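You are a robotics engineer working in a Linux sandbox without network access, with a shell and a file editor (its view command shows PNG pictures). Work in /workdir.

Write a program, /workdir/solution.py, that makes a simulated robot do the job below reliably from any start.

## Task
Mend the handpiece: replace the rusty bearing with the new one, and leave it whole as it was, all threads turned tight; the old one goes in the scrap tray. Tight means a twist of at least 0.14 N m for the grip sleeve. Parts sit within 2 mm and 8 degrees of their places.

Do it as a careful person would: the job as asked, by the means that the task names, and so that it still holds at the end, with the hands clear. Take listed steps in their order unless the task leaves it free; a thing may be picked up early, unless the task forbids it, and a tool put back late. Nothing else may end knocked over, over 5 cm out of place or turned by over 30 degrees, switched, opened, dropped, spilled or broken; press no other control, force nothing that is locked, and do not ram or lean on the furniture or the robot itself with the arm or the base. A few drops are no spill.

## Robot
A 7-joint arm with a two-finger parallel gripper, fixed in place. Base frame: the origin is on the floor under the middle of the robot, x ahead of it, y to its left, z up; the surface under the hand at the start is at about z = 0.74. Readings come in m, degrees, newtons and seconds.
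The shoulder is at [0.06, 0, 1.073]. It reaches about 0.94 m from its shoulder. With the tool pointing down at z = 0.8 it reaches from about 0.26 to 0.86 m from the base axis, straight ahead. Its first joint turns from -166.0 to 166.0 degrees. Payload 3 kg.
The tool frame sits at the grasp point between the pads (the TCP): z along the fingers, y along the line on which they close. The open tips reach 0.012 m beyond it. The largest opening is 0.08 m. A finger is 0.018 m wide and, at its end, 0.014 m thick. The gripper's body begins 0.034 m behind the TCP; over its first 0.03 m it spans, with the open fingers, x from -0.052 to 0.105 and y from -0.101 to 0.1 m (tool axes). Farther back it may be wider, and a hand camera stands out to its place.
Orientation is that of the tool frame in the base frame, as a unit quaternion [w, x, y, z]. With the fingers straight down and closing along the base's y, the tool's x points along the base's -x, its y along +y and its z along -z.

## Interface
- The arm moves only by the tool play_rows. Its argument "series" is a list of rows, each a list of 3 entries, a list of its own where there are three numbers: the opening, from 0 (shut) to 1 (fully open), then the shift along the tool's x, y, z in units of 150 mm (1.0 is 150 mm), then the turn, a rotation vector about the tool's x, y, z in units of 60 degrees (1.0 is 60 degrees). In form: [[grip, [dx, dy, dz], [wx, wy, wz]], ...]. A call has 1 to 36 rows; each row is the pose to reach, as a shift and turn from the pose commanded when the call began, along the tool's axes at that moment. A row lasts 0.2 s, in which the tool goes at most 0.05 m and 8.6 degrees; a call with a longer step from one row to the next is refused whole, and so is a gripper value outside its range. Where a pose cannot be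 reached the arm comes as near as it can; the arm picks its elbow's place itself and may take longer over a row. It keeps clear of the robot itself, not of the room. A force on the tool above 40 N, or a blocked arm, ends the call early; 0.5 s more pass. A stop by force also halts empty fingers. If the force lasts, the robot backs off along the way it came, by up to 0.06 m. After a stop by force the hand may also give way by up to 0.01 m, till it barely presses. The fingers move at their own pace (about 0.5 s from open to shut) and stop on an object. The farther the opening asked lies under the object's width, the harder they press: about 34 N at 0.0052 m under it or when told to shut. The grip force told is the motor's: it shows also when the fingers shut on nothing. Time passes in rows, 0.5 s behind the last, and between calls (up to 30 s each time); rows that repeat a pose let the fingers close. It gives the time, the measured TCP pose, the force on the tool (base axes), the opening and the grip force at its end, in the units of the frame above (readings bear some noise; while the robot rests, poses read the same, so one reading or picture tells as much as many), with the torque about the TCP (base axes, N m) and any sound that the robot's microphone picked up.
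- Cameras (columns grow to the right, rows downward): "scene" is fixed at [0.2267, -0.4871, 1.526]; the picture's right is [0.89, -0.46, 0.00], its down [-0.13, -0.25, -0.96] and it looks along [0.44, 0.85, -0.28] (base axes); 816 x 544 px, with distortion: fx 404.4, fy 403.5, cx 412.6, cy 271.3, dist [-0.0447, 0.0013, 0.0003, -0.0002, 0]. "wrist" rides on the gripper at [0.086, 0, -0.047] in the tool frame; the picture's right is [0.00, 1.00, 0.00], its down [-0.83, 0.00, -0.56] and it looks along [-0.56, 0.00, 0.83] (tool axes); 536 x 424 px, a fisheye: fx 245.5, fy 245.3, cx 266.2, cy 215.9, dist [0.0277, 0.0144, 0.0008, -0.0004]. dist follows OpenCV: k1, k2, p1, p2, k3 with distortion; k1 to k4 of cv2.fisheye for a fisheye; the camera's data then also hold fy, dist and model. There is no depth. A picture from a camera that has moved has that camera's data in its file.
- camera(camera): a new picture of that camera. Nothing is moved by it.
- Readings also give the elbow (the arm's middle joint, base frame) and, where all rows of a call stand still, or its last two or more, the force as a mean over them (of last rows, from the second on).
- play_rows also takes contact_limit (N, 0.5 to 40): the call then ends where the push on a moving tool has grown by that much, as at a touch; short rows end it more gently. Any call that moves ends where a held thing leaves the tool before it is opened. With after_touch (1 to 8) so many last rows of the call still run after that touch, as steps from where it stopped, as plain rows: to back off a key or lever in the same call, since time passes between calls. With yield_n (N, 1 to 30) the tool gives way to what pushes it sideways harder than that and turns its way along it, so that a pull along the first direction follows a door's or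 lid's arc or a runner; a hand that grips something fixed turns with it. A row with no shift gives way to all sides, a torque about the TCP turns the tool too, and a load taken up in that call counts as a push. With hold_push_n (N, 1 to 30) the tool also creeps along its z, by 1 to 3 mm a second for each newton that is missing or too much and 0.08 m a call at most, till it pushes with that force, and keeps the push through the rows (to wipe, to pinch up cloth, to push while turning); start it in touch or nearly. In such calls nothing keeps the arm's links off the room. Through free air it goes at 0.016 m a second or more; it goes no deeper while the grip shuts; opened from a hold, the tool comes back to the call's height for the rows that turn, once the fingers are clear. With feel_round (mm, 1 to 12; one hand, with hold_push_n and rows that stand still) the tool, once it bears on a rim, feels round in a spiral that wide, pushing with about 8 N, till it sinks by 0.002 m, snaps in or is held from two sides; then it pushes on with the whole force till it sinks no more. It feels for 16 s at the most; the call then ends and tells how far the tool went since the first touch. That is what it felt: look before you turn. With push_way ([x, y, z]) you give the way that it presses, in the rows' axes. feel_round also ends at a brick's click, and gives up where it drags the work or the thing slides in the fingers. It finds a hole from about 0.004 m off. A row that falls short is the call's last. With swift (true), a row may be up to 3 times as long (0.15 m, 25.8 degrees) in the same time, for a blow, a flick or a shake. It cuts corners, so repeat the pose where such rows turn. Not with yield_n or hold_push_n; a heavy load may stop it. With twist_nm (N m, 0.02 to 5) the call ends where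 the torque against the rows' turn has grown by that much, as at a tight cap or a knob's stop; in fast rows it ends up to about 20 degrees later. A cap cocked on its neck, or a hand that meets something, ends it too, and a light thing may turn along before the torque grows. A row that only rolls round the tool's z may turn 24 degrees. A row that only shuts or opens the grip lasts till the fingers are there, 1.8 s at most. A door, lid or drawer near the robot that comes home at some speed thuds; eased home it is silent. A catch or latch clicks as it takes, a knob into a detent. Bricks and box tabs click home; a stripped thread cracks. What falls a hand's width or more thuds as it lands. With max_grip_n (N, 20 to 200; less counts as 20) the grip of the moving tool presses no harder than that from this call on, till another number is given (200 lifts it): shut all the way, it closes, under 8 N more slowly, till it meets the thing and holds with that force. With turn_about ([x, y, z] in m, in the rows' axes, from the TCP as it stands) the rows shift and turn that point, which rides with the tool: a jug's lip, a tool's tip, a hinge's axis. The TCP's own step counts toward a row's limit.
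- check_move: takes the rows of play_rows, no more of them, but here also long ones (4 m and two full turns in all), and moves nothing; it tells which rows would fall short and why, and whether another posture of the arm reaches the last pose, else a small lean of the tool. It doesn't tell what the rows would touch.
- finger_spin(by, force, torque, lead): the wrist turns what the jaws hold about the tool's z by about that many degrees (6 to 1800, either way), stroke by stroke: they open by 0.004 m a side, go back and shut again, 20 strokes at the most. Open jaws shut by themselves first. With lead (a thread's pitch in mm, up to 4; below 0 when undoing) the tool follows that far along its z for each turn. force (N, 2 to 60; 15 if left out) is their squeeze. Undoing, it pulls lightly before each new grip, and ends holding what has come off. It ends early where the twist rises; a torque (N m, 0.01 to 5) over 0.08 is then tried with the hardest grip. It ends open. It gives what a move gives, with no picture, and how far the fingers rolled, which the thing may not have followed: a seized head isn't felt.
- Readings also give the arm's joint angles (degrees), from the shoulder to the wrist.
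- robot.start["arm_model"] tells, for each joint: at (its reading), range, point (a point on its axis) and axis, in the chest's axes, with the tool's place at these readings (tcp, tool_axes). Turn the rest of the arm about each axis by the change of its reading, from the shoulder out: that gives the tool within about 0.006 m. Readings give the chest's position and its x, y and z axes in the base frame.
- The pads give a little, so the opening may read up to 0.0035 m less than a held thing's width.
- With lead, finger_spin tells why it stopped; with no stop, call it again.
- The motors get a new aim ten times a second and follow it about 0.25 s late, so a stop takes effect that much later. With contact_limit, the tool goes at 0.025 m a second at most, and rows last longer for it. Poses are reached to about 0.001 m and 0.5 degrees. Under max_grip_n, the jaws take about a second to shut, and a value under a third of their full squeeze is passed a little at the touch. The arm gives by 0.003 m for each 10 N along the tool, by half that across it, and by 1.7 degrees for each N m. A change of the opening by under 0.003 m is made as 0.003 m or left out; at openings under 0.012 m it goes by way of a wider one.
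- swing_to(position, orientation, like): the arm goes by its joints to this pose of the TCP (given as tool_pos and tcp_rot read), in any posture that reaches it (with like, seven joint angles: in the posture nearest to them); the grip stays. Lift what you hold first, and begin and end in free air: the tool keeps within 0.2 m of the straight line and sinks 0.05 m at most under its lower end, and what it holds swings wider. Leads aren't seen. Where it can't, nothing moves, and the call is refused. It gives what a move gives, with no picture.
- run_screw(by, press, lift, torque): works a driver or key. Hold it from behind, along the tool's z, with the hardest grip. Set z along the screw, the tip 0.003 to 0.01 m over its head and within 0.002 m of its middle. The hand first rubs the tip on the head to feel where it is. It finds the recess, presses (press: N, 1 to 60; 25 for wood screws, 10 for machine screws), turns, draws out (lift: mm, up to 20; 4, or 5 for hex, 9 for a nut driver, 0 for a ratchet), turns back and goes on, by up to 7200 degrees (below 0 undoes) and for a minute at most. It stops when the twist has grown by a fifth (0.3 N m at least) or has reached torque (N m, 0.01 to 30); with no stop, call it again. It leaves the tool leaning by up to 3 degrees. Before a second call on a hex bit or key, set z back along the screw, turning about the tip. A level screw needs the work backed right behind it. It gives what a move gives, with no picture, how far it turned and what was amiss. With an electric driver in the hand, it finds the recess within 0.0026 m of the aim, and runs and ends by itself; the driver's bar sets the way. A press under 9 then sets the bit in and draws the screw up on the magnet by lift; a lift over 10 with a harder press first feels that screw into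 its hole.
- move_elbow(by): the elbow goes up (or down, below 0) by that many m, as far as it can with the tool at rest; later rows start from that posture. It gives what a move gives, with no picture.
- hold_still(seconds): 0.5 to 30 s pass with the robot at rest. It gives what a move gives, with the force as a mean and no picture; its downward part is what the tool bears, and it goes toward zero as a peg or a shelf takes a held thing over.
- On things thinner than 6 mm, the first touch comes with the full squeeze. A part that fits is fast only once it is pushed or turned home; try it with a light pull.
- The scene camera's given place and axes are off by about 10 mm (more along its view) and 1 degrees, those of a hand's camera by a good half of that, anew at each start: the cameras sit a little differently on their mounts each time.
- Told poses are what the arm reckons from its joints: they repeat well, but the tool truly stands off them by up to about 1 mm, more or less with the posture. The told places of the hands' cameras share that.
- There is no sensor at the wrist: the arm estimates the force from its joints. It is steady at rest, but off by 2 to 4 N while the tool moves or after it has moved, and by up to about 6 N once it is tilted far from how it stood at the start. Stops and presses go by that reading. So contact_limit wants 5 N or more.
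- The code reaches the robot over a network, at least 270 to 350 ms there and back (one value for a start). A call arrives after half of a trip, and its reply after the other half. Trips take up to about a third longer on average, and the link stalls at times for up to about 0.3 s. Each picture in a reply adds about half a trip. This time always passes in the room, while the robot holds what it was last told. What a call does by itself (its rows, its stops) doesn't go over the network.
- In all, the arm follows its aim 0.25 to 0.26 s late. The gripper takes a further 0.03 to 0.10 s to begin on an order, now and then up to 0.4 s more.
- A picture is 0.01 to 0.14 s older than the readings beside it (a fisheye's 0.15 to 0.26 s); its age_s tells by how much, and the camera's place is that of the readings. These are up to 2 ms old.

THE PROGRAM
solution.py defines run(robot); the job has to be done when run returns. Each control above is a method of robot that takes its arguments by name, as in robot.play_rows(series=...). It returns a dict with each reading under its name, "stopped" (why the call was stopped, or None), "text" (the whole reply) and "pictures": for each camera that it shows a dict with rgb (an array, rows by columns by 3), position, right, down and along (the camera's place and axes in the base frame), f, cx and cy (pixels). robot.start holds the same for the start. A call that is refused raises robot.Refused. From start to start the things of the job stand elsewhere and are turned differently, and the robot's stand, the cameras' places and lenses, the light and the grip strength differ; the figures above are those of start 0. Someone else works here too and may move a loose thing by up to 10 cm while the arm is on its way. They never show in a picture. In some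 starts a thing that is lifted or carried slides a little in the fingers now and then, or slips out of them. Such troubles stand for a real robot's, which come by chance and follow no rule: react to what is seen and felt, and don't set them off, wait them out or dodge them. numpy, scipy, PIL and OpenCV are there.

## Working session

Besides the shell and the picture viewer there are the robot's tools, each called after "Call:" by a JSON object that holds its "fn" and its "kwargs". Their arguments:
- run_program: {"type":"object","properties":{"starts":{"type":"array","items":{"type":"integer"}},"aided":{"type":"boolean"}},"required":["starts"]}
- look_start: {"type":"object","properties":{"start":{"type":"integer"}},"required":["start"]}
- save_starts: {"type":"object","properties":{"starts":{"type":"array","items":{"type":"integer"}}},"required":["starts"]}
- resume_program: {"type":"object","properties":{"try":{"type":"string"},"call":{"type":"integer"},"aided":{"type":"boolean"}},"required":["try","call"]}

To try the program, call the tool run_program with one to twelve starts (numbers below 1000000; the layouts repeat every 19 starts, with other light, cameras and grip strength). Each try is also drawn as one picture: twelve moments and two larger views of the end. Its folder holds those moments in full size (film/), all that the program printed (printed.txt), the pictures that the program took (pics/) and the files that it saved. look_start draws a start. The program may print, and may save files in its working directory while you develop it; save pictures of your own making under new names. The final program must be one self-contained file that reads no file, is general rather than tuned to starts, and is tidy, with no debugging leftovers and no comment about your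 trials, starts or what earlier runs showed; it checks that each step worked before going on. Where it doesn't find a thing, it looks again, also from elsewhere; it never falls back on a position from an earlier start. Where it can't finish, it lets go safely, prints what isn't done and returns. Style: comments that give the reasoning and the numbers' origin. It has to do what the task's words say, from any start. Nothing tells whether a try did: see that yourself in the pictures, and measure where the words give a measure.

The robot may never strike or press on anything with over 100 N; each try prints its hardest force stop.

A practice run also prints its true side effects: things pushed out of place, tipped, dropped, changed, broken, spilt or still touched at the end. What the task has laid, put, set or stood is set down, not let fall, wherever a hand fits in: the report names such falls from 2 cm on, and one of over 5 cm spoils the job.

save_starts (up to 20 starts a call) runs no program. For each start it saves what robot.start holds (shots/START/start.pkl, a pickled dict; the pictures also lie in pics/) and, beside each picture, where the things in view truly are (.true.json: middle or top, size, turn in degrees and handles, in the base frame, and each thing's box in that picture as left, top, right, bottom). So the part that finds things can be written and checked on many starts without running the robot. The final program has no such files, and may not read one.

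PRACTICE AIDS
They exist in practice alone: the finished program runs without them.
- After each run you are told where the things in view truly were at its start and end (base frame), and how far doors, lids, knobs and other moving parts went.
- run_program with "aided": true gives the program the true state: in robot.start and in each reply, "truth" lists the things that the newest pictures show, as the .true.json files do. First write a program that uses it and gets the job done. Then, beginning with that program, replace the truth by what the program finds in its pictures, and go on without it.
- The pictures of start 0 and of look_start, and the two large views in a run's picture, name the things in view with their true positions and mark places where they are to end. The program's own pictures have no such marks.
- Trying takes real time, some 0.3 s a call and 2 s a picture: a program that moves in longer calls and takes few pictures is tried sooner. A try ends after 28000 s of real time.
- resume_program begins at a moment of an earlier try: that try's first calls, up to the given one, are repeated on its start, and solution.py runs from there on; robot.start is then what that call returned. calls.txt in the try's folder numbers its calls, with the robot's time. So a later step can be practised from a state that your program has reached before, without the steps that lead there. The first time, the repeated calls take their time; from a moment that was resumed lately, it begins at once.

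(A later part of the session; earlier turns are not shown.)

```bash
cd /workdir; for s in 301 307 308; do echo "== $s"; grep -E "insert|shank_tip|stance (pol|grip|new)" runs/035_start$s/log.txt | sed -E 's/; the commanded.*//; s/bring\///; s/ F \[.*J3 -?[0-9]+//; s/ play//' | grep -vE "\] y-?[0-9]+ l[0-9]+ *$" | cut -c1-110; done; tail -qn1 runs/035_start30[178]/log.txt | cut -c1-120
```

```text
== 301
     > stance polisher [0.5014 0.5712 0.9052] [ 0.   45.01  0.  ]
     > stance polisher [0.4082 0.6647 0.7812] [0.4  5.01 0.  ]
     > shank_tip [] [-0.0006 -0.0004  0.    ]
     > shank_tip [] [-0.0004  0.001  -0.    ]
  47.5 park/insert [0.409, 0.6647, 0.7961] y5 l0 8 row 6: touch
  52.4 park/insert [0.4103, 0.6652, 0.7968] y5 l0 8 row 6: touch
  57.0 park/insert [0.4079, 0.6652, 0.7917] y5 l0 8  
  58.9 park/insert [0.4075, 0.6647, 0.7813] y5 l0 6 row 5: touch
     > stance grip sleeve [0.5014 0.5712 0.8595] [ 0.   45.01  0.  ]
     > stance grip sleeve [0.3697 0.7032 0.7815] [ 0.41  5.01 -0.07]
 185.0 park/insert [0.37, 0.7027, 0.7818] y5 l0 6 row 8: touch
     > stance new bearing [0.5309 0.4748 0.766 ] [ 0.5  95.01  0.  ]
     > stance new bearing [0.5014 0.5712 0.862 ] [ 0.   45.01  0.  ]
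 248.1 fit/insert [0.5008, 0.5711, 0.8617] y46 l0 6 row 13: touch
     > stance new bearing [0.5014 0.5712 0.862 ] [ 0.   45.01  0.  ]
     > stance grip sleeve [0.3699 0.7031 0.7815] [0.4  5.01 0.  ]
     > stance grip sleeve [0.5014 0.5712 0.8595] [ 0.   45.01  0.  ]
 278.4 fit/insert [0.5017, 0.5719, 0.8727] y45 l1 6 row 15: touch
 279.8 fit/insert [0.5017, 0.5719, 0.8724] y45 l1 6 row 3: touch
 283.5 fit/insert [0.502, 0.5723, 0.8764] y45 l1 6 row 2: touch
 288.4 fit/insert [0.5007, 0.5711, 0.8596] y45 l1 6 row 8: touch
     > stance grip sleeve [0.5014 0.5712 0.8595] [ 0.   45.01  0.  ]
     > stance grip sleeve [0.5014 0.5712 0.8595] [ 0.   45.01  0.  ]
     > stance polisher [0.4083 0.665  0.7812] [0.4  5.01 0.  ]
     > stance polisher [0.5014 0.5712 0.9052] [ 0.   45.01  0.  ]
     > shank_tip [] [-0.0006  0.0009 -0.    ]
     > shank_tip [] [-0.0006 -0.0001  0.    ]
 426.4 fit/insert [0.5025, 0.5719, 0.9132] y46 l0 8  
 428.2 fit/insert [0.5021, 0.572, 0.905] y46 l0 26  ['heard: snap']
     > stance polisher [0.5014 0.5712 0.9052] [ 0.   45.01  0.  ]
     > stance polisher [0.5014 0.5712 0.9052] [ 0.   45.01  0.  ]
== 307
     > stance polisher [0.3946 0.6072 0.9052] [ 0.   44.97  0.  ]
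     > stance polisher [0.3012 0.7002 0.7812] [ 1.19 44.97  0.  ]
     > shank_tip [] [-0.0005  0.0004 -0.    ]
     > shank_tip [] [ 0.0001  0.0004 -0.    ]
  47.7 park/insert [0.3017, 0.7005, 0.792] y45 l0 8  
  49.7 park/insert [0.3017, 0.7006, 0.781] y45 l0 6 row 5: touch
     > stance grip sleeve [0.3946 0.6072 0.8595] [ 0.   44.97  0.  ]
     > stance grip sleeve [0.263  0.7387 0.7815] [ 2.7  74.97 -0.74]
 177.9 park/insert [0.263, 0.7399, 0.7823] y75 l1 6 row 8: touch
     > stance new bearing [0.4688 0.4539 0.766 ] [ 0.1  34.97  0.  ]
     > stance new bearing [0.3946 0.6072 0.862 ] [ 0.   44.97  0.  ]
 242.7 fit/insert [0.3952, 0.6073, 0.8619] y45 l0 6 row 13: touch
     > stance new bearing [0.3946 0.6072 0.862 ] [ 0.   44.97  0.  ]
     > stance grip sleeve [0.263  0.7377 0.7815] [ 2.7  74.97  0.  ]
     > stance grip sleeve [0.3946 0.6072 0.8595] [ 0.   44.97  0.  ]
 273.7 fit/insert [0.3952, 0.608, 0.8782] y45 l1 6 row 13: touch
 275.0 fit/insert [0.3951, 0.6079, 0.8777] y45 l0 6 row 2: touch
 279.1 fit/insert [0.3954, 0.608, 0.8776] y45 l1 6 row 3: touch
 280.3 fit/insert [0.3954, 0.6082, 0.8772] y45 l1 6 row 2: touch
 284.8 fit/insert [0.3945, 0.6061, 0.8725] y45 l0 6 row 4: touch
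 286.1 fit/insert [0.3948, 0.6064, 0.8724] y45 l0 6 row 2: touch
 290.1 fit/insert [0.3945, 0.6083, 0.8742] y45 l1 6 row 3: touch
 291.5 fit/insert [0.3945, 0.6082, 0.8741] y45 l1 6 row 2: touch
 295.7 fit/insert [0.3953, 0.607, 0.8731] y45 l0 6 row 4: touch
 297.1 fit/insert [0.3954, 0.6071, 0.8732] y45 l1 6 row 3: touch
 301.0 fit/insert [0.3954, 0.608, 0.8738] y45 l0 6 row 3: touch
 302.4 fit/insert [0.3954, 0.608, 0.8737] y45 l0 6 row 2: touch
 307.3 fit/insert [0.3943, 0.6063, 0.8594] y45 l1 6 row 7: touch
     > stance grip sleeve [0.3946 0.6072 0.8595] [ 0.   44.97  0.  ]
     > stance grip sleeve [0.3946 0.6072 0.8595] [ 0.   44.97  0.  ]
     > stance polisher [0.301  0.7006 0.7812] [ 1.19 44.97  0.  ]
     > stance polisher [0.3946 0.6072 0.9052] [ 0.   44.97  0.  ]
     > shank_tip [] [-0.0002  0.0001 -0.    ]
     > shank_tip [] [-0.0009  0.0005 -0.    ]
 446.4 fit/insert [0.3947, 0.6077, 0.9139] y45 l0 8  
 448.2 fit/insert [0.395, 0.6075, 0.9054] y45 l0 26  ['heard: snap']
     > stance polisher [0.3946 0.6072 0.9052] [ 0.   44.97  0.  ]
     > stance polisher [0.3946 0.6072 0.9052] [ 0.   44.97  0.  ]
== 308
     > stance polisher [0.3945 0.6775 0.9052] [ 1.   44.98  8.  ]
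     > stance polisher [0.3009 0.7704 0.7812] [ 1.5  94.98  8.  ]
     > shank_tip [] [-0.0002  0.0012  0.    ]
     > shank_tip [] [-0.0004  0.0001  0.    ]
  47.9 park/insert [0.302, 0.7715, 0.796] y-265 l8 8 row 6: touch
  52.4 park/insert [0.3018, 0.7728, 0.7967] y-265 l8 8 row 6: touch
  57.0 park/insert [0.3021, 0.771, 0.7921] y-265 l8 8  
  58.9 park/insert [0.302, 0.7708, 0.7812] y-265 l8 6 row 5: touch
     > stance grip sleeve [0.3945 0.6775 0.8595] [ 0.   44.98  0.  ]
     > stance grip sleeve [0.3945 0.6775 0.8595] [ 2.   44.98 16.  ]
     > stance grip sleeve [0.2628 0.8093 0.7815] [ 2.5  94.98 16.  ]
 201.8 park/insert [0.2636, 0.8108, 0.7818] y-265 l16 6 row 9: touch
     > stance new bearing [0.4854 0.5474 0.766 ] [ 0.3  14.98  0.  ]
     > stance new bearing [0.3945 0.6775 0.862 ] [ 0.   44.98  0.  ]
 264.8 fit/insert [0.3953, 0.6782, 0.8613] y45 l0 6 row 13: touch
     > stance new bearing [0.3945 0.6775 0.862 ] [ 0.   44.98  0.  ]
     > stance grip sleeve [0.2628 0.8089 0.7815] [ 2.5  94.98 16.  ]
     > stance grip sleeve [0.3945 0.6775 0.8595] [ 2.   44.98 16.  ]
 295.9 fit/insert [0.3955, 0.6778, 0.8616] y45 l16 6 row 17: touch
     > stance grip sleeve [0.3945 0.6775 0.8595] [ 0.   44.98  0.  ]
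     > stance grip sleeve [0.3945 0.6775 0.8595] [ 0.   44.98  0.  ]
     > stance polisher [0.301  0.7715 0.7812] [ 1.5  94.98  8.  ]
     > stance polisher [0.3945 0.6775 0.9052] [ 1.   44.98  8.  ]
     > shank_tip [] [ 0.0004 -0.0003  0.    ]
     > shank_tip [] [0.0005 0.0008 0.    ]
 434.8 fit/insert [0.3944, 0.678, 0.9136] y45 l8 8  
 436.7 fit/insert [0.3948, 0.6782, 0.9048] y45 l8 26  ['heard: snap']
     > stance polisher [0.3945 0.6775 0.9052] [ 0.   44.98  0.  ]
     > stance polisher [0.3945 0.6775 0.9052] [ 0.   44.98  0.  ]
mount [-2.1  5.2 -4.6 -7.  -5.1  6.5] home [ 0.50136712  0.57121552 45.00873611] {'board': array([  0.38765469,   0.6846
mount [ 2.7 -1.9  5.7 -0.5  6.1 -6.3] home [ 0.3945854   0.60720722 44.9685347 ] {'board': array([2.81597246e-01, 7.2060
mount [-3.7 -1.2 -0.1  1.7 -5.9 -3.2] home [ 0.39451549  0.67752935 44.97577368] {'board': array([2.81580097e-01, 7.9106
```

```bash
cd /workdir; ls; wc -l src/*.py; cat dev/build.sh; cat src/p1_head.py
```

```text
dev
pics
runs
shots
solution.py
src
start0
  134 src/p1_head.py
  427 src/p2_vision.py
  141 src/p3_arm.py
  781 src/p4_job.py
 1483 total
#!/bin/bash
# usage: build.sh [extra files appended]
cd /workdir; cat src/p[0-9]_*.py "$@" > solution.py; python3 -m pyflakes solution.py 2>/dev/null; python3 -c "import ast;ast.parse(open('solution.py').read())"; wc -l solution.py
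"""Mend the handpiece: change its rusty bearing for the new one.

The polisher is pulled and the grip sleeve unscrewed, and both are parked on the parts board. The
rusty bearing goes to the scrap tray and the new one onto the spindle; then sleeve and polisher go
back. Everything is found with the wrist camera, whose mount is first calibrated on the handpiece.
A part that slips from the fingers is looked for, picked up again and set upright.

Lengths are in m and angles in degrees. A pose on the bench is (x, y, yaw). A stance of the hand is
(yaw, lean): the camera looks along the yaw, and the lean swings the fingertips that way.
"""
from collections import namedtuple
from contextlib import suppress
from itertools import product

import cv2
import numpy as np
from scipy.optimize import least_squares
from scipy.spatial.transform import Rotation

UP = np.array([0.0, 0.0, 1.0])

# The robot and the bench, as the task describes them.
BENCH = 0.74
SHOULDER = np.array([0.06, 0.0, 1.073])
FULL_OPENING = 0.08
FINGERTIP = 0.012

# The parts, measured in calibrated pictures and by touch. Heights are those of the whole handpiece.
COLLAR_TOP = BENCH + 0.085      # the sleeve's lower rim screws down onto it
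BEARING_SEAT = BENCH + 0.118
SPINDLE_TOP = BENCH + 0.146
POLISHER_TOP = BENCH + 0.1688
PLATE_TOP = BENCH + 0.010       # of the parts board and of the bearing holder
BLOCK_TOP = BENCH + 0.026       # the board's block, with a hole for the polisher's shank
PEG_TOP = BENCH + 0.028         # the board's peg for the sleeve; the holder's pins are as high
PIN_SEAT = BENCH + 0.022        # the new bearing rests here on its pin
TRAY_FLOOR = BENCH + 0.004
TRAY_RIM = BENCH + 0.022
HOLE_AT, PEG_AT, PIN_AT = 0.028, -0.026, -0.024     # along the plates, from their middles
HEAD_RADIUS, HEAD_HEIGHT, POLISHER_LENGTH = 0.0096, 0.0073, 0.0348
SLEEVE_RADIUS, SLEEVE_LENGTH = 0.0135, 0.057
BEARING_RADIUS, BEARING_HEIGHT = 0.0085, 0.0065
THREAD_PITCH, THREAD_TURNS = 0.001, 3
CARD_WIDTH, CARD_LENGTH, CARD_LEAN = 0.42, 0.297, 26    # an A3 card that leans back

# A part: the width that the jaws read on it, the opening with which they pass it, and how far the
# TCP is above its lower end in the usual hold. Its shape is one or two turned pieces, each a list
# of (height, radius). Left to itself, it rests with its axis at one of the tilts.
Part = namedtuple("Part", "name width opening hang colour shape tilts")
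HEAD_FOOT = POLISHER_LENGTH - HEAD_HEIGHT
POLISHER = Part("polisher", 0.0185, 0.034, HEAD_FOOT + HEAD_HEIGHT / 2, "green",
                (((0, 0.0015), (HEAD_FOOT - 0.002, 0.0015)),
                 ((HEAD_FOOT, HEAD_RADIUS), (POLISHER_LENGTH, HEAD_RADIUS))), (74, 90, 180))
# Held any lower, the sleeve would bring the palm down on the spindle.
SLEEVE = Part("grip sleeve", 0.0255, 0.042, 0.0315, "steel",
              (((0, 0.0127), (0.017, SLEEVE_RADIUS), (0.032, 0.0129), (0.042, 0.011),
                (SLEEVE_LENGTH, 0.0073)),), (0, 96))
RING = (((0, BEARING_RADIUS), (BEARING_HEIGHT, BEARING_RADIUS)),)
# The old bearing is held near the fingertips, so that it can be set down on the tray's floor.
OLD_BEARING = Part("rusty bearing", 0.016, 0.030, 0.011, "rust", RING, (0, 90, 180))
NEW_BEARING = Part("new bearing", 0.016, 0.032, 0.004, "steel", RING, (0, 90, 180))


class Setback(Exception):
    """A step did not come off; it may be tried again after a fresh look."""


def waist(part):
    """The height of the middle of a part's thickest piece."""
    return (part.shape[-1][0][0] + part.shape[-1][-1][0]) / 2


def unit(vectors):
    return vectors / (np.linalg.norm(vectors, axis=-1, keepdims=True) + 1e-12)


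def heading(yaw):
    angle = np.radians(yaw)
    return np.stack([np.cos(angle), np.sin(angle), 0 * angle], axis=-1)


def bearing_of(way):
    return np.degrees(np.arctan2(way[1], way[0]))


def radial(point):
    """The yaw that points from the shoulder to a point."""
    return bearing_of(point[:2] - SHOULDER[:2])


def nearest_turn(yaw, wanted, period=360):
    return wanted + (yaw - wanted + period / 2) % period - period / 2


def at(point, z):
    return np.array([point[0], point[1], z], float)


def distance(a, b):
    """Distance on the bench, whatever the heights."""
    return np.hypot(a[0] - b[0], a[1] - b[1])


def turned(vectors, yaw):
    return np.asarray(vectors, float) @ np.array([heading(yaw), heading(yaw + 90), UP])


def placed(points, pose):
    """Points of a thing, given in its own axes, in the base frame."""
    return turned(points, pose[2]) + at(pose, 0)


def tool_axes(yaw, lean):
    upright = np.column_stack([-heading(yaw), heading(yaw + 90), -UP])
    return upright @ Rotation.from_euler("y", -lean, degrees=True).as_matrix()


def quaternion_axes(q):
    return Rotation.from_quat([*q[1:], q[0]]).as_matrix()


def hand_boxes(opening):
    """The hand as boxes (low corner, high corner) in tool axes; the four of the fingers first."""
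    h = opening / 2
    return np.array([
        [[-0.009, h, -0.010], [0.009, h + 0.014, FINGERTIP]],
        [[-0.009, -h - 0.014, -0.010], [0.009, -h, FINGERTIP]],
        [[-0.011, h, -0.034], [0.011, h + 0.027, -0.010]],
        [[-0.011, -h - 0.027, -0.034], [0.011, -h, -0.010]],
        [[-0.052, -0.101, -0.130], [0.052, 0.101, -0.034]],     # body
        [[0.052, -0.025, -0.110], [0.105, 0.025, -0.034]],      # camera
        [[-0.060, -0.060, -0.300], [0.060, 0.060, -0.130]]])    # wrist
```

```bash
cd /workdir; cat src/p2_vision.py
```

```text
# ------------------------------------------------------------------------------------------ seeing

# Light and colour cast vary, so all colours are taken relative to the bench's green, (1, 1, 1).
# Then a white plate is about (1.4, 1.3, 1.7), the stand (0.4, 0.6, 1.1), the tray (1.3, 0.2, 0.4),
# the polisher (0.15, 0.7, 0.5) and rust (0.6, 0.3, 0.2). Ratios hold in the hand's shadow, too.
COLOURS = {
    "bench": lambda r, g, b: (abs(r - g) < 0.12 * g) & (abs(b - g) < 0.12 * g),
    "white": lambda r, g, b: ((b > 1.12 * g) & (abs(r - g) < 0.2 * g) & (g > 0.7)
                              | (r > 1.25) & (g > 1.2) & (b > 1.35)),       # overexposed
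    "blue": lambda r, g, b: (b > 1.8 * r) & (b > 1.4 * g) & (b > 0.25),
    "red": lambda r, g, b: (r > 2.6 * g) & (b > 1.1 * g) & (r > 0.3),
    "green": lambda r, g, b: (g > 1.9 * r) & (g > 1.05 * b) & (g > 0.12),
    "rust": lambda r, g, b: (r > 1.3 * g) & (b < 1.0 * g) & (r > 0.15),
    "steel": lambda r, g, b: (b > 1.1 * g) & (r > 0.8 * g) & (r < 1.25 * g),
}
# Mixes of the channels in which a thing of that colour is brighter than what lies around it.
SHADES = {"white": (0.25, 0.25, 0.5), "dark": (-0.25, -0.25, -0.5), "green": (-1, 1, 0),
          "blue": (-1, 0, 1), "red": (1, -1, 0)}


def sample(image, pixels):
    flat = np.asarray(pixels, np.float32).reshape(-1, pixels.shape[-2], 2)
    values = cv2.remap(image, flat, None, cv2.INTER_LINEAR, borderMode=cv2.BORDER_REPLICATE)
    return values.reshape(pixels.shape[:-1] + image.shape[2:])


def contrast(a, b, gain):
    """How unlike two colours are, from 0 to 1. Hue counts most, as shadows only dim."""
    ratio = np.log((a + 0.05) / (b + 0.05))
    light = ratio.mean(axis=-1, keepdims=True)
    return np.tanh(gain * (abs(light[..., 0]) / 0.8 + abs(ratio - light).sum(axis=-1) / 0.5))


def bench_colour(rgb):
    """Under any colour cast the bench is the greenest large surface; it fills a third or more of
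    a picture, and its greenness is about 0.13 above that of grey things."""
    pixels = cv2.blur(rgb, (5, 5))[::4, ::4].reshape(-1, 3) + 1
    pixels = pixels[pixels[:, 1] > 30]
    greenness = np.log(pixels) @ [-0.5, 1, -0.5]
    return np.median(pixels[abs(greenness - np.percentile(greenness, 85)) < 0.05], axis=0)


class View:
    """A picture of the wrist camera. The mount is the camera's shift and turn (in radians) from
    the place that the robot tells, in the camera's axes."""

    def __init__(self, reply, reading, mount):
        picture = reply["pictures"]["wrist"]
        told_axes = np.transpose([picture["right"], picture["down"], picture["along"]])
        self.told = np.array(picture["position"]), Rotation.from_matrix(told_axes).as_matrix()
        self.focal = np.array([picture["f"], picture["fy"]])
        self.centre = np.array([picture["cx"], picture["cy"]])
        self.lens = [*picture["dist"][::-1], 1]
        self.tcp = np.array(reading["tool_pos"])
        self.tool = quaternion_axes(reading["tcp_rot"])
        self.yaw, self.opening = bearing_of(self.tool[:, 1]) - 90, reading["width"]
        self.earlier = None     # a view from the same place, to compare with
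        self.remount(mount)
        rgb = np.asarray(picture["rgb"], np.float32)
        self.rgb = rgb / bench_colour(rgb)
        self.smooth = cv2.GaussianBlur(self.rgb, (0, 0), 0.8)

    def remount(self, mount):
        position, axes = self.told
        self.eye = position + axes @ mount[:3]
        self.axes = axes @ Rotation.from_rotvec(mount[3:6]).as_matrix()

    def project(self, points):
        q = (points - self.eye) @ self.axes
        radius = np.hypot(q[..., 0], q[..., 1]) + 1e-12
        angle = np.arctan2(radius, q[..., 2])
        bent = angle * np.polyval(self.lens, angle ** 2)
        return q[..., :2] * (bent / radius)[..., None] * self.focal + self.centre

    def sees(self, points):
        """Which points lie in the picture's lit circle and not behind the fingers or the palm."""
        pixels = self.project(points)
        size = np.array(self.rgb.shape[1::-1])
        seen = np.all((pixels > 4) & (pixels < size - 5), axis=-1)
        seen &= np.linalg.norm(pixels - self.centre, axis=-1) < 1.1 * self.focal[0]
        eye, way = (self.eye - self.tcp) @ self.tool, (points - self.eye) @ self.tool + 1e-9
        seen &= way[..., 2] > -0.2 * way[..., 0]
        for box in hand_boxes(self.opening)[:4]:
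            ends = (box - eye) / way[..., None, :]
            enters, leaves = ends.min(-2).max(-1), ends.max(-2).min(-1)
            seen &= (enters > leaves) | (enters > 1)
        return seen

    def shade(self, name, smooth=False):
        rgb = self.smooth if smooth else self.rgb
        mix = rgb @ np.array(SHADES[name], np.float32)
        # The tray's walls and floor are lit very differently; only their redness is the same.
        return mix / (rgb[..., 0] + 0.3) if name == "red" else mix

    def colours(self, points):
        return sample(self.smooth, self.project(points))

    def shows(self, colour, points):
        """Which of the points have that colour."""
        return COLOURS[colour](*np.moveaxis(self.colours(points), -1, 0))

    def novelty(self, points):
        """How much the points differ from the earlier view, or else from bare bench."""
        colours = self.colours(points)
        before = self.earlier.colours(points) if self.earlier else np.clip(colours[..., 1:2], 0.6, 1.2)
        return contrast(colours, before, 2) ** 2

    def dark_spot(self, point, radius, rim):
        """By what share a level disc is darker than a circle around it."""
        light = self.shade("white")
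        inner = sample(light, self.project(point + circle(radius / 2, 0))).mean()
        return 1 - inner / np.percentile(sample(light, self.project(point + circle(rim, 0))), 25)


def circle(radius, z, count=36):
    return radius * heading(np.arange(count) * 360 / count) + z * UP


def bench_grid(centre, reach, z, pitch):
    steps = np.arange(-reach, reach + pitch / 2, pitch)
    x, y = np.meshgrid(centre[0] + steps, centre[1] + steps)
    return np.stack([x, y, np.full_like(x, z)], axis=-1)


# The outline of a thing's top, in its own axes. If its side has the top's colour, the edge that
# faces the camera is seen at the foot instead. Round things have no half size and no yaw. The
# tolerance, in pixels, is wider for rounded or slanted walls.
Outline = namedtuple("Outline", "shade points normals foot half tolerance")
# Pixels of a view at which points of an outline were found; usable are all that could be seen.
Edges = namedtuple("Edges", "view points pixels normals usable found")


def box_outline(shade, half, z, corner, foot=None, tolerance=1):
    points, normals = [], []
    for axis, sign in ((0, 1), (0, -1), (1, 1), (1, -1)):
        normal, along, length = sign * np.eye(3)[axis], np.eye(3)[1 - axis], half[1 - axis]
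        for t in np.linspace(corner - length, length - corner, int(length / 0.002)):
            points.append(half[axis] * normal + t * along + z * UP)
            normals.append(normal)
    return Outline(shade, np.array(points), np.array(normals), foot, half, tolerance)


def round_outline(shade, radius, z, foot=None):
    return Outline(shade, circle(radius, z), circle(1, 0), foot, None, 1)


def head_outline(top):
    return round_outline("green", HEAD_RADIUS, top, foot=top - HEAD_HEIGHT)


STAND = box_outline("blue", (0.036, 0.048), BENCH + 0.007, corner=0.010, tolerance=1.5)
LOOSE = {"board": box_outline("white", (0.055, 0.028), PLATE_TOP, corner=0.004),
         "holder": box_outline("white", (0.048, 0.028), PLATE_TOP, corner=0.004),
         "tray": box_outline("red", (0.0545, 0.039), TRAY_RIM, corner=0.010, foot=TRAY_FLOOR,
                             tolerance=2.5)}


def silhouette(view, outline, pose):
    """The outline as this view has it: its points, their pixels and the normals in the picture."""
    points, normals = outline.points.copy(), turned(outline.normals, pose[2])
    if outline.foot is not None:
        points[np.sum(normals * (view.eye - placed(points, pose)), axis=1) > 0, 2] = outline.foot
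    world = placed(points, pose)
    pixels = view.project(world)
    along = view.project(world + 1e-4 * np.cross(UP, normals)) - pixels
    across = along[:, ::-1] * [-1, 1] / np.linalg.norm(along, axis=1, keepdims=True)
    outward = np.sum(across * (view.project(world + 1e-4 * normals) - pixels), axis=1)
    return points, pixels, across * np.sign(outward)[:, None]


def find_edges(view, outline, pose, slack=0):
    """Find an outline's edges to a fraction of a pixel. It may lie up to slack pixels off."""
    points, pixels, normals = silhouette(view, outline, pose)
    usable = view.sees(placed(points, pose))
    if slack:
        smooth = view.shade(outline.shade, smooth=True)
        shifts = np.mgrid[-slack:slack + 1, -slack:slack + 1].reshape(2, -1).T[:, None]
        fall = (sample(smooth, pixels + shifts - 1.5 * normals)
                - sample(smooth, pixels + shifts + 1.5 * normals))
        # Clipped, so that many fair edges count for more than a few glaring ones.
        pixels = pixels + shifts[np.argmax((np.clip(fall, -0.1, 0.2) + 0.05 * fall) @ usable)]
    # The steepest fall of the shade within 2.5 px, by a Gaussian's derivative of 1 px.
    image, offsets = view.shade(outline.shade), np.arange(-22, 23) / 4
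    line = pixels[:, None] + offsets[:, None] * normals[:, None]
    along = (normals[:, ::-1] * [-1, 1])[:, None]
    profile = sum(sample(image, line + side * along) for side in (-1, 0, 1)) / 3
    x = np.arange(-12, 13) / 4
    kernel = x * np.exp(-x * x / 2)
    fall = -cv2.filter2D(profile, -1, kernel[None] / kernel[13:].sum())[:, 12:-12]
    peak = np.clip(fall.argmax(axis=1), 1, fall.shape[1] - 2)
    before, top, after = (fall[np.arange(len(peak)), peak + k] for k in (-1, 0, 1))
    found = usable & (top >= before) & (top >= after) & (top > 0.06)
    offset = offsets[12 + peak] + (before - after) / np.minimum(before - 2 * top + after, -1e-9) / 8
    return Edges(view, points, pixels + np.where(found, offset, 0)[:, None] * normals, normals,
                 usable, found)


def misfit(edges, pose):
    """How far, in pixels, the outline at a pose lies outside the edges that were found."""
    off = edges.view.project(placed(edges.points, pose)) - edges.pixels
    return np.sum(off * edges.normals, axis=1) * edges.found


def support(edges, outline, pose):
    """The share of the outline that is borne out. Ends and sides count apart, as the sides alone
    also fit a thing that was pushed along them."""
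    good = edges.found & (abs(misfit(edges, pose)) < outline.tolerance)
    ends = abs(outline.normals[:, 0]) > 0.7
    return min(good[part].sum() / max(edges.usable[part].sum(), part.sum() / 2)
               for part in (ends, ~ends))


def locate(view, outline, pose, slack=3):
    """Fit an outline near a pose; gives the better pose and its support."""
    pose, free = np.array(pose, float), 3 if outline.half else 2
    for play in (slack, 0, 0):
        edges = find_edges(view, outline, pose, play)
        if edges.found.sum() < 10:
            return pose, 0.0
        pose[:free] = least_squares(lambda x: misfit(edges, [*x, pose[2]]), pose[:free],
                                    loss="soft_l1" if play else "cauchy", f_scale=0.4 * outline.tolerance,
                                    x_scale=[0.001, 0.001, 1][:free]).x
    return pose, support(edges, outline, pose)


def search(view, outline, centre, reach):
    """Rough poses, best first, at which a rectangle of the outline's colour and size stands out."""
    pitch = 0.0025
    grid = bench_grid(centre, reach + 0.06, outline.points[0, 2], pitch)
    seen = view.sees(grid)
    inside = seen & view.shows(outline.shade, grid)
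    inside &= np.linalg.norm(grid[..., :2] - SHOULDER[:2], axis=-1) < 0.92    # in the arm's reach
    # The card shows pictures of the stand, but only the real one has the bench around it.
    outside = seen & ~view.shows("bench", grid) if outline is STAND else inside

    def share(mask, kernel):
        total, count = (cv2.filter2D(np.float32(m), -1, np.float32(kernel / kernel.sum()),
                                     borderType=cv2.BORDER_CONSTANT) for m in (mask, seen))
        return total / np.maximum(count, 0.6)

    yaws, scores = np.arange(0, 180, 5), []
    for yaw in yaws:
        local = turned(bench_grid((0, 0), 0.08, 0, pitch), -yaw)
        out = np.max(abs(local[..., :2]) - outline.half, axis=-1)
        scores.append(share(inside, out < 0) - share(outside, (out > 0.002) & (out < 0.012)))
    best, poses = np.max(scores, axis=0), []
    while best.max() > 0.3 and len(poses) < 5:
        row, column = np.unravel_index(best.argmax(), best.shape)
        point = grid[row, column]
        poses.append(at(point, yaws[np.argmax([score[row, column] for score in scores])]))
        best[np.linalg.norm(grid - point, axis=-1) < 0.045] = 0
    return poses


def identify(view, name, centre, reach):
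    """The pose of a loose thing somewhere in reach of a point, or None."""
    # Board and holder differ only by 14 mm in length, so each must fit better than the other.
    rival = {"board": "holder", "holder": "board"}.get(name)
    for rough in search(view, LOOSE[name], centre, reach):
        pose, share = locate(view, LOOSE[name], rough, slack=5)
        if share > 0.6 and (not rival or share > locate(view, LOOSE[rival], pose, 0)[1] + 0.1):
            return pose
    return None


def adjust(sightings, mount, poses, loss):
    """Fit the camera's mount and the things' poses together to edges from several views.
    A sighting is (name, outline, edges)."""
    names, views = list(poses), {edges.view for _, _, edges in sightings}
    start = np.concatenate([mount, *poses.values()])
    # The task gives the mount to about 6 mm and 0.6 degrees. A round thing keeps its yaw.
    has_yaw = {name for name, outline, _ in sightings if outline.half}
    doubt = np.concatenate([[0.006] * 3, [0.01] * 3,
                            *([0.05, 0.05, 20 if name in has_yaw else 1e-3] for name in names)])

    def residuals(x):
        for view in views:
            view.remount(x[:6])
        pose = dict(zip(names, x[6:].reshape(-1, 3)))
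        prior = (x - np.r_[np.zeros(6), start[6:]]) / doubt
        return np.concatenate([misfit(edges, pose[name]) for name, _, edges in sightings] + [prior])

    x = least_squares(residuals, start, loss=loss, f_scale=0.4, x_scale=doubt).x
    residuals(x)
    return x[:6], dict(zip(names, x[6:].reshape(-1, 3)))


def find_card(view, stand):
    """The pose of the middle of the instruction card's lower edge (yaw: into the card), or None.
    That edge is the long line behind the stand at which the bench turns into white."""
    pitch = 0.005
    local = np.stack(np.broadcast_arrays(np.arange(0.04, 0.5, pitch)[:, None],
                                         np.arange(-0.45, 0.45, pitch), BENCH), axis=-1)
    best, pose = 25, None
    for yaw in stand[2] + np.arange(-30, 31, 2):
        grid = placed(local, at(stand, yaw))
        white, bench = view.shows("white", grid) & view.sees(grid), view.shows("bench", grid)
        edge = ~white[:-20] & white[2:-18] & ~bench[12:-8] & ~bench[20:]
        counts = cv2.boxFilter(np.float32(edge), -1, (round(CARD_WIDTH / pitch), 1),
                               normalize=False, borderType=cv2.BORDER_CONSTANT)
        if counts.max() > best:
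            best, row = counts.max(), counts.max(axis=1).argmax()
            pose = at(grid[row + 1, counts[row] == best].mean(axis=0), yaw)
    return pose


def head_sag(view, top):
    """How far the top of the polisher's head is below a point."""
    outline, drops = head_outline(top[2]), np.arange(-0.016, 0.016, 0.0002)
    front = abs(outline.normals @ view.tool[:, 1]) < 0.6      # the rest may be behind the pads
    image = view.shade("green", smooth=True)
    points, _, normals = silhouette(view, outline, at(top, 0))
    pixels = view.project(points + at(top, 0) - drops[:, None, None] * UP)
    fall = sample(image, pixels - normals) - sample(image, pixels + normals)
    return drops[fall[:, front].mean(axis=1).argmax()]


def sleeve_sag(view, foot):
    """How far the sleeve's lower end is below a point, by the edges that its two rims make."""
    facing = heading(bearing_of(view.eye - foot) + np.arange(-40, 41, 10))
    rims = foot + np.vstack([0.0125 * facing, SLEEVE_LENGTH * UP - 0.0075 * facing])
    drops = np.arange(-0.005, 0.018, 0.0002)
    above, below = (view.colours(rims - (drops + half)[:, None, None] * UP) for half in (-0.0008, 0.0008))
    return drops[np.sqrt(abs(above - below).sum(axis=-1)).mean(axis=1).argmax()]


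def shank_tip(view, head):
    """How far the tip of the held polisher lies off the plumb line under the middle of its head."""
    side = view.tool[:, 1]
    ahead, offsets = np.cross(side, UP), np.arange(-0.004, 0.0041, 0.0002)[:, None]

    def rod(tips, first, last):
        """How much the 3 mm shank differs from both its flanks over a stretch of its length."""
        points = head + np.linspace(first, last, 8)[:, None] * (tips - head)[:, None]
        left, right, *inner = (sample(view.rgb, view.project(points + off * side))
                               for off in (-0.0024, 0.0024, -0.001, 0, 0.001))
        return np.mean([np.minimum(abs(c - left).sum(-1), abs(c - right).sum(-1)) for c in inner], (0, 2))

    plumb = head - (POLISHER_LENGTH - HEAD_HEIGHT / 2) * UP
    tip = plumb + offsets[rod(plumb + offsets * side, 0.55, 0.9).argmax()] * side
    # Seen aslant from above, a tip that swings ahead makes the shank look shorter. Its rounded
    # end alone does so by 0.9 mm.
    tips = tip + offsets * ahead
    tip = tips[(rod(tips, 0.93, 1.0) - rod(tips, 1.04, 1.11)).argmax()] - 0.0009 * ahead
    return tip - plumb


def collar_gap(view, axis):
    """The height of the dark gap between the collar and the sleeve's lower rim."""
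    heights = COLLAR_TOP + np.arange(-0.006, 0.016, 0.00025)
    facing = heading(bearing_of(view.eye - axis) + np.arange(-30, 31, 5))
    points = at(axis, 0) + 0.013 * facing + heights[:, None, None] * UP
    light = sample(view.shade("white"), view.project(points)).mean(axis=1)
    return 0.00025 * np.sum(light < 0.55 * np.percentile(light, 70))




def contour(part):
    """Where a part's contour runs, as rows of height, radius and angle round its axis. The sides
    are at 90 and 270 degrees from the point of a rim that is seen farthest along the axis."""
    rows = []
    for piece in part.shape:
        heights, radii = np.transpose(piece)
        for height in np.linspace(heights[0], heights[-1], int(np.ptp(heights) / 0.004) + 2):
            rows += [(height, np.interp(height, heights, radii), angle) for angle in (90, 270)]
        for end, middle in ((0, 180), (-1, 0)):
            rows += [(*piece[end], middle + angle) for angle in np.linspace(-70, 70, int(radii[end] / 0.0016))]
    return np.array(rows)


def likeness(views, part, poses, floor, gap):
    """How well poses (waist and axis) of a loose part explain the views, judged by the colours a
    gap inside and outside its contour. A resting attitude on the floor is the most likely."""
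    centre, axis = poses[:, None, :3], unit(poses[:, None, 3:])
    height, radius, angle = contour(part).T[..., None]
    sin, cos = np.sin(np.radians(angle)), np.cos(np.radians(angle))
    spine, score = centre + (height - waist(part)) * axis, 0
    for view in views:
        sight = unit(view.eye - centre)
        side, facing = unit(np.cross(sight, axis)), np.sum(sight * axis, axis=-1, keepdims=True)
        points = spine + radius * (sin * side + cos * np.cross(side, axis) * np.where(facing < 0, -1, 1))
        normal = unit((abs(facing) + 0.1) * sin * side + cos * np.cross(side, sight))
        inner, outer = points - np.minimum(gap, radius) * normal, points + gap * normal
        inside = view.colours(inner)
        edge = view.novelty(inner) * (contrast(inside, view.colours(outer), 1.5) + 1 - view.novelty(outer)) / 2
        if part is POLISHER:
            # The faint shank shows as a line that differs from both its flanks.
            line = np.minimum(*(contrast(inside, view.colours(p), 3) for p in (outer, 2 * spine - outer)))
            green = view.shows("green", inner)
            edge = np.where(radius[:, 0] < 0.002, line * ~green, edge * green)
        score += edge.mean(axis=1) / len(views)
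    lowest = np.min(spine[..., 2] - radius[:, 0] * np.hypot(axis[..., 0], axis[..., 1]), axis=1)
    odd = abs(np.degrees(np.arccos(axis[..., 2])) - part.tilts).min(axis=1)
    return score - 20 * abs(np.minimum(lowest - floor, 0.002)) - 0.003 * np.minimum(odd, 25)


def fit_part(views, part, near):
    """The (likeness, waist, axis) of a part that lies near a point of a level floor. Of random
    poses, the best are kept and scattered ever more narrowly."""
    views = [view for view in views if view.sees(near + circle(0.02, 0.01)).all()] or views
    random, count = np.random.default_rng(0), 6000
    tilts = np.radians(random.choice(part.tilts, (count, 1)))
    axes = np.sin(tilts) * heading(random.uniform(0, 360, count)) + np.cos(tilts) * UP
    poses = np.hstack([near + random.uniform([-0.5, -0.5, 0], [0.5, 0.5, 1], (count, 3)) * part.width, axes])
    for spread in (1, 1, 0.7, 0.7, 0.5, 0.3, 0.2, 0.1, 0.05, 0):
        scores = likeness(views, part, poses, near[2], 0.001 + 0.002 * spread)
        best = poses[np.argsort(-scores)[:40]]
        scatter = random.normal(0, [0.002] * 3 + [0.1] * 3, (800, 6))
        poses = np.vstack([best, np.repeat(best, 20, axis=0) + spread * scatter])
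    return scores.max(), best[0, :3], unit(best[0, 3:])


def new_spots(views, part, centre, reach):
    """Places where something of a part's colour and size has turned up, the plainest first."""
    pitch = 0.002
    grid = bench_grid(centre, reach, BENCH + 0.012, pitch)
    seen = [view.sees(grid) for view in views]
    votes = sum(s * view.shows(part.colour, grid) * view.novelty(grid) for s, view in zip(seen, views))
    share = np.float32(votes / np.maximum(sum(seen), 3))
    size = part.width / 3 / pitch
    score = cv2.GaussianBlur(share, (0, 0), size) - cv2.GaussianBlur(share, (0, 0), 2 * size)
    spots, least = [], max(score.max() / 3, 0.03)
    while score.max() > least and len(spots) < 8:
        spots.append(grid[np.unravel_index(score.argmax(), score.shape)])
        score[np.linalg.norm(grid - spots[-1], axis=-1) < 0.025] = 0
    return spots
```

```bash
cd /workdir; cat src/p3_arm.py
```

```text
# ------------------------------------------------------------------------------------------ moving

class Arm:
    """Moves the hand by position and stance. Rows count from the pose last commanded, which the
    robot does not tell, so it is kept here."""

    def __init__(self, robot):
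        self.robot = robot
        self.now = robot.start
        self.opening = min(self.now["width"], FULL_OPENING)
        self.load = None
        self.trust_reading()

    @property
    def position(self):
        return np.array(self.now["tool_pos"], float)

    def trust_reading(self):
        self.aim, self.axes = self.position, quaternion_axes(self.now["tcp_rot"])
        # The yaw is counted on over whole turns, as the last joint is.
        self.yaw = nearest_turn(bearing_of(self.axes[:, 1]) - 90,
                                radial(self.aim) - self.now["joint angles"][6])
        self.lean = np.degrees(np.arctan2(self.axes[:, 2] @ heading(self.yaw), -self.axes[2, 2]))

    def check_load(self):
        if self.load and (self.now["width"] < self.load.width / 2
                          or "left the tool" in (self.now["stopped"] or "")):
            part, self.load = self.load, None
            self.trust_reading()
            raise Setback(f"the {part.name} slipped out of the fingers")

    def go(self, position=None, yaw=None, lean=None, opening=None, step=0.04, touch=None, **options):
        """Go straight, by step a row. With touch (N), a contact ends the move and False comes back."""
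        first = np.r_[self.aim, self.yaw, self.lean]
        last = np.r_[self.aim if position is None else position,
                     self.yaw if yaw is None else yaw, self.lean if lean is None else lean]
        self.opening = self.opening if opening is None else opening
        count = int(max(np.linalg.norm((last - first)[:3]) / step,
                        np.linalg.norm((last - first)[3:]) / 8)) + 1
        way = [*np.linspace(first, last, count + 1)[1:], last]
        if touch:
            options["contact_limit"] = touch
        # A call takes 36 rows, and its turn has to stay under half a circle.
        size = 36 if abs(last[3] - first[3]) < 150 else 18
        while way:
            part, way = way[:size], way[size:]
            begin, end = np.r_[self.aim, self.yaw, self.lean], part[-1]
            self.now = self.robot.play_rows(series=[self.row(pose) for pose in part], **options)
            self.check_load()
            if self.now["stopped"]:
                # The command has stopped on the rows' line, level with the hand.
                line = (end - begin)[:3]
                share = np.clip((self.position - begin[:3]) @ line / (line @ line + 1e-12), 0, 1)
                end = begin + share * (end - begin)
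            self.aim, self.yaw, self.lean, self.axes = end[:3], end[3], end[4], tool_axes(*end[3:])
            # The arm gives by 0.3 mm for each newton, and may be pressing with up to the limit.
            short = np.linalg.norm(self.position - self.aim) > 0.004 + 0.0005 * (touch or 0)
            if short:
                self.trust_reading()
            if self.now["stopped"] and touch:
                return False
            if self.now["stopped"] or short:
                raise Setback(self.now["stopped"] or "the arm fell short of a pose")
        if not touch:
            # The hand lands about 0.3 mm off at random; a lasting offset is slowly taken over.
            self.aim = self.aim + 0.2 * (self.position - self.aim)
        return True

    def row(self, pose):
        turn = Rotation.from_matrix(self.axes.T @ tool_axes(*pose[3:])).as_rotvec(degrees=True)
        shift = (pose[:3] - self.aim) @ self.axes
        return [self.opening / FULL_OPENING, (shift / 0.15).tolist(), (turn / 60).tolist()]

    def to_height(self, z, **options):
        return self.go(at(self.aim, z), **options)

    def try_grip(self, part, extra=0):
        """Shut the fingers; they open again unless they have closed on that part's width, or on up
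        to an extra width more. The pads give by up to 0.0035."""
        self.go(opening=0, max_grip_n=200)
        if -0.0035 < self.now["width"] - part.width < 0.0035 + extra:
            self.load = part
        else:
            self.release(part.opening)
        return self.load is part

    def grip(self, part, extra=0):
        if not self.try_grip(part, extra):
            raise Setback(f"the fingers did not close on the {part.name}")

    def release(self, opening):
        """Open the fingers, after easing any push under which the hand would spring forward."""
        if np.linalg.norm(self.position - self.aim) > 0.0015:
            self.go(self.position)
        self.load = None
        self.go(opening=opening)

    def spin(self, **options):
        """Turn what is between the jaws stroke by stroke; gives the reason why that ended."""
        self.now = self.robot.finger_spin(**options)
        self.trust_reading()
        self.opening = 0 if self.now["gripper_force"] > 5 else self.now["width"]
        return self.now["stopped"] or ""


def wrist_yaw(yaw, point):
    """A yaw, give or take whole turns. The middle of the last joint's range is 45 degrees left of
    the radial; from 164 degrees off that middle on, the elbow has to swing out."""
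    return nearest_turn(yaw, radial(point) + 45)


def wrist_reach(position, axes):
    """How far from the shoulder the wrist has to be; the arm is at full stretch at 0.719. The last
    joints' axes cross 0.207 behind the TCP and 0.088 to the shoulder's side (the arm model)."""
    flange = position - 0.207 * axes[:, 2]
    inward = SHOULDER - flange
    inward -= (inward @ axes[:, 2]) * axes[:, 2]
    return np.linalg.norm(flange + 0.088 * inward / np.linalg.norm(inward) - SHOULDER)


def depth(boxes, axes):
    """How far the lowest corner of some boxes of the hand is under the TCP."""
    return -np.minimum(boxes[:, 0] * axes[2], boxes[:, 1] * axes[2]).sum(axis=1).min()


def clearance(position, axes, opening, obstacles):
    """The least distance of the hand from the obstacles' points, and of its body from the bench."""
    boxes = hand_boxes(opening)
    lowest = position[2] - depth(boxes[4:], axes)
    local = (obstacles - position) @ axes
    outside = np.maximum(boxes[:, None, 0] - local, local - boxes[:, None, 1])
    gaps = np.linalg.norm(np.maximum(outside, 0), axis=2) + np.minimum(outside.max(axis=2), 0)
    return gaps.min(initial=lowest - BENCH)


def post(centre, radius, bottom, top):
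    """Points on an upright cylinder."""
    heights = np.linspace(bottom, top, int((top - bottom) / 0.008) + 2)
    return np.vstack([at(centre, 0) + circle(radius, z, 12) for z in heights])
```

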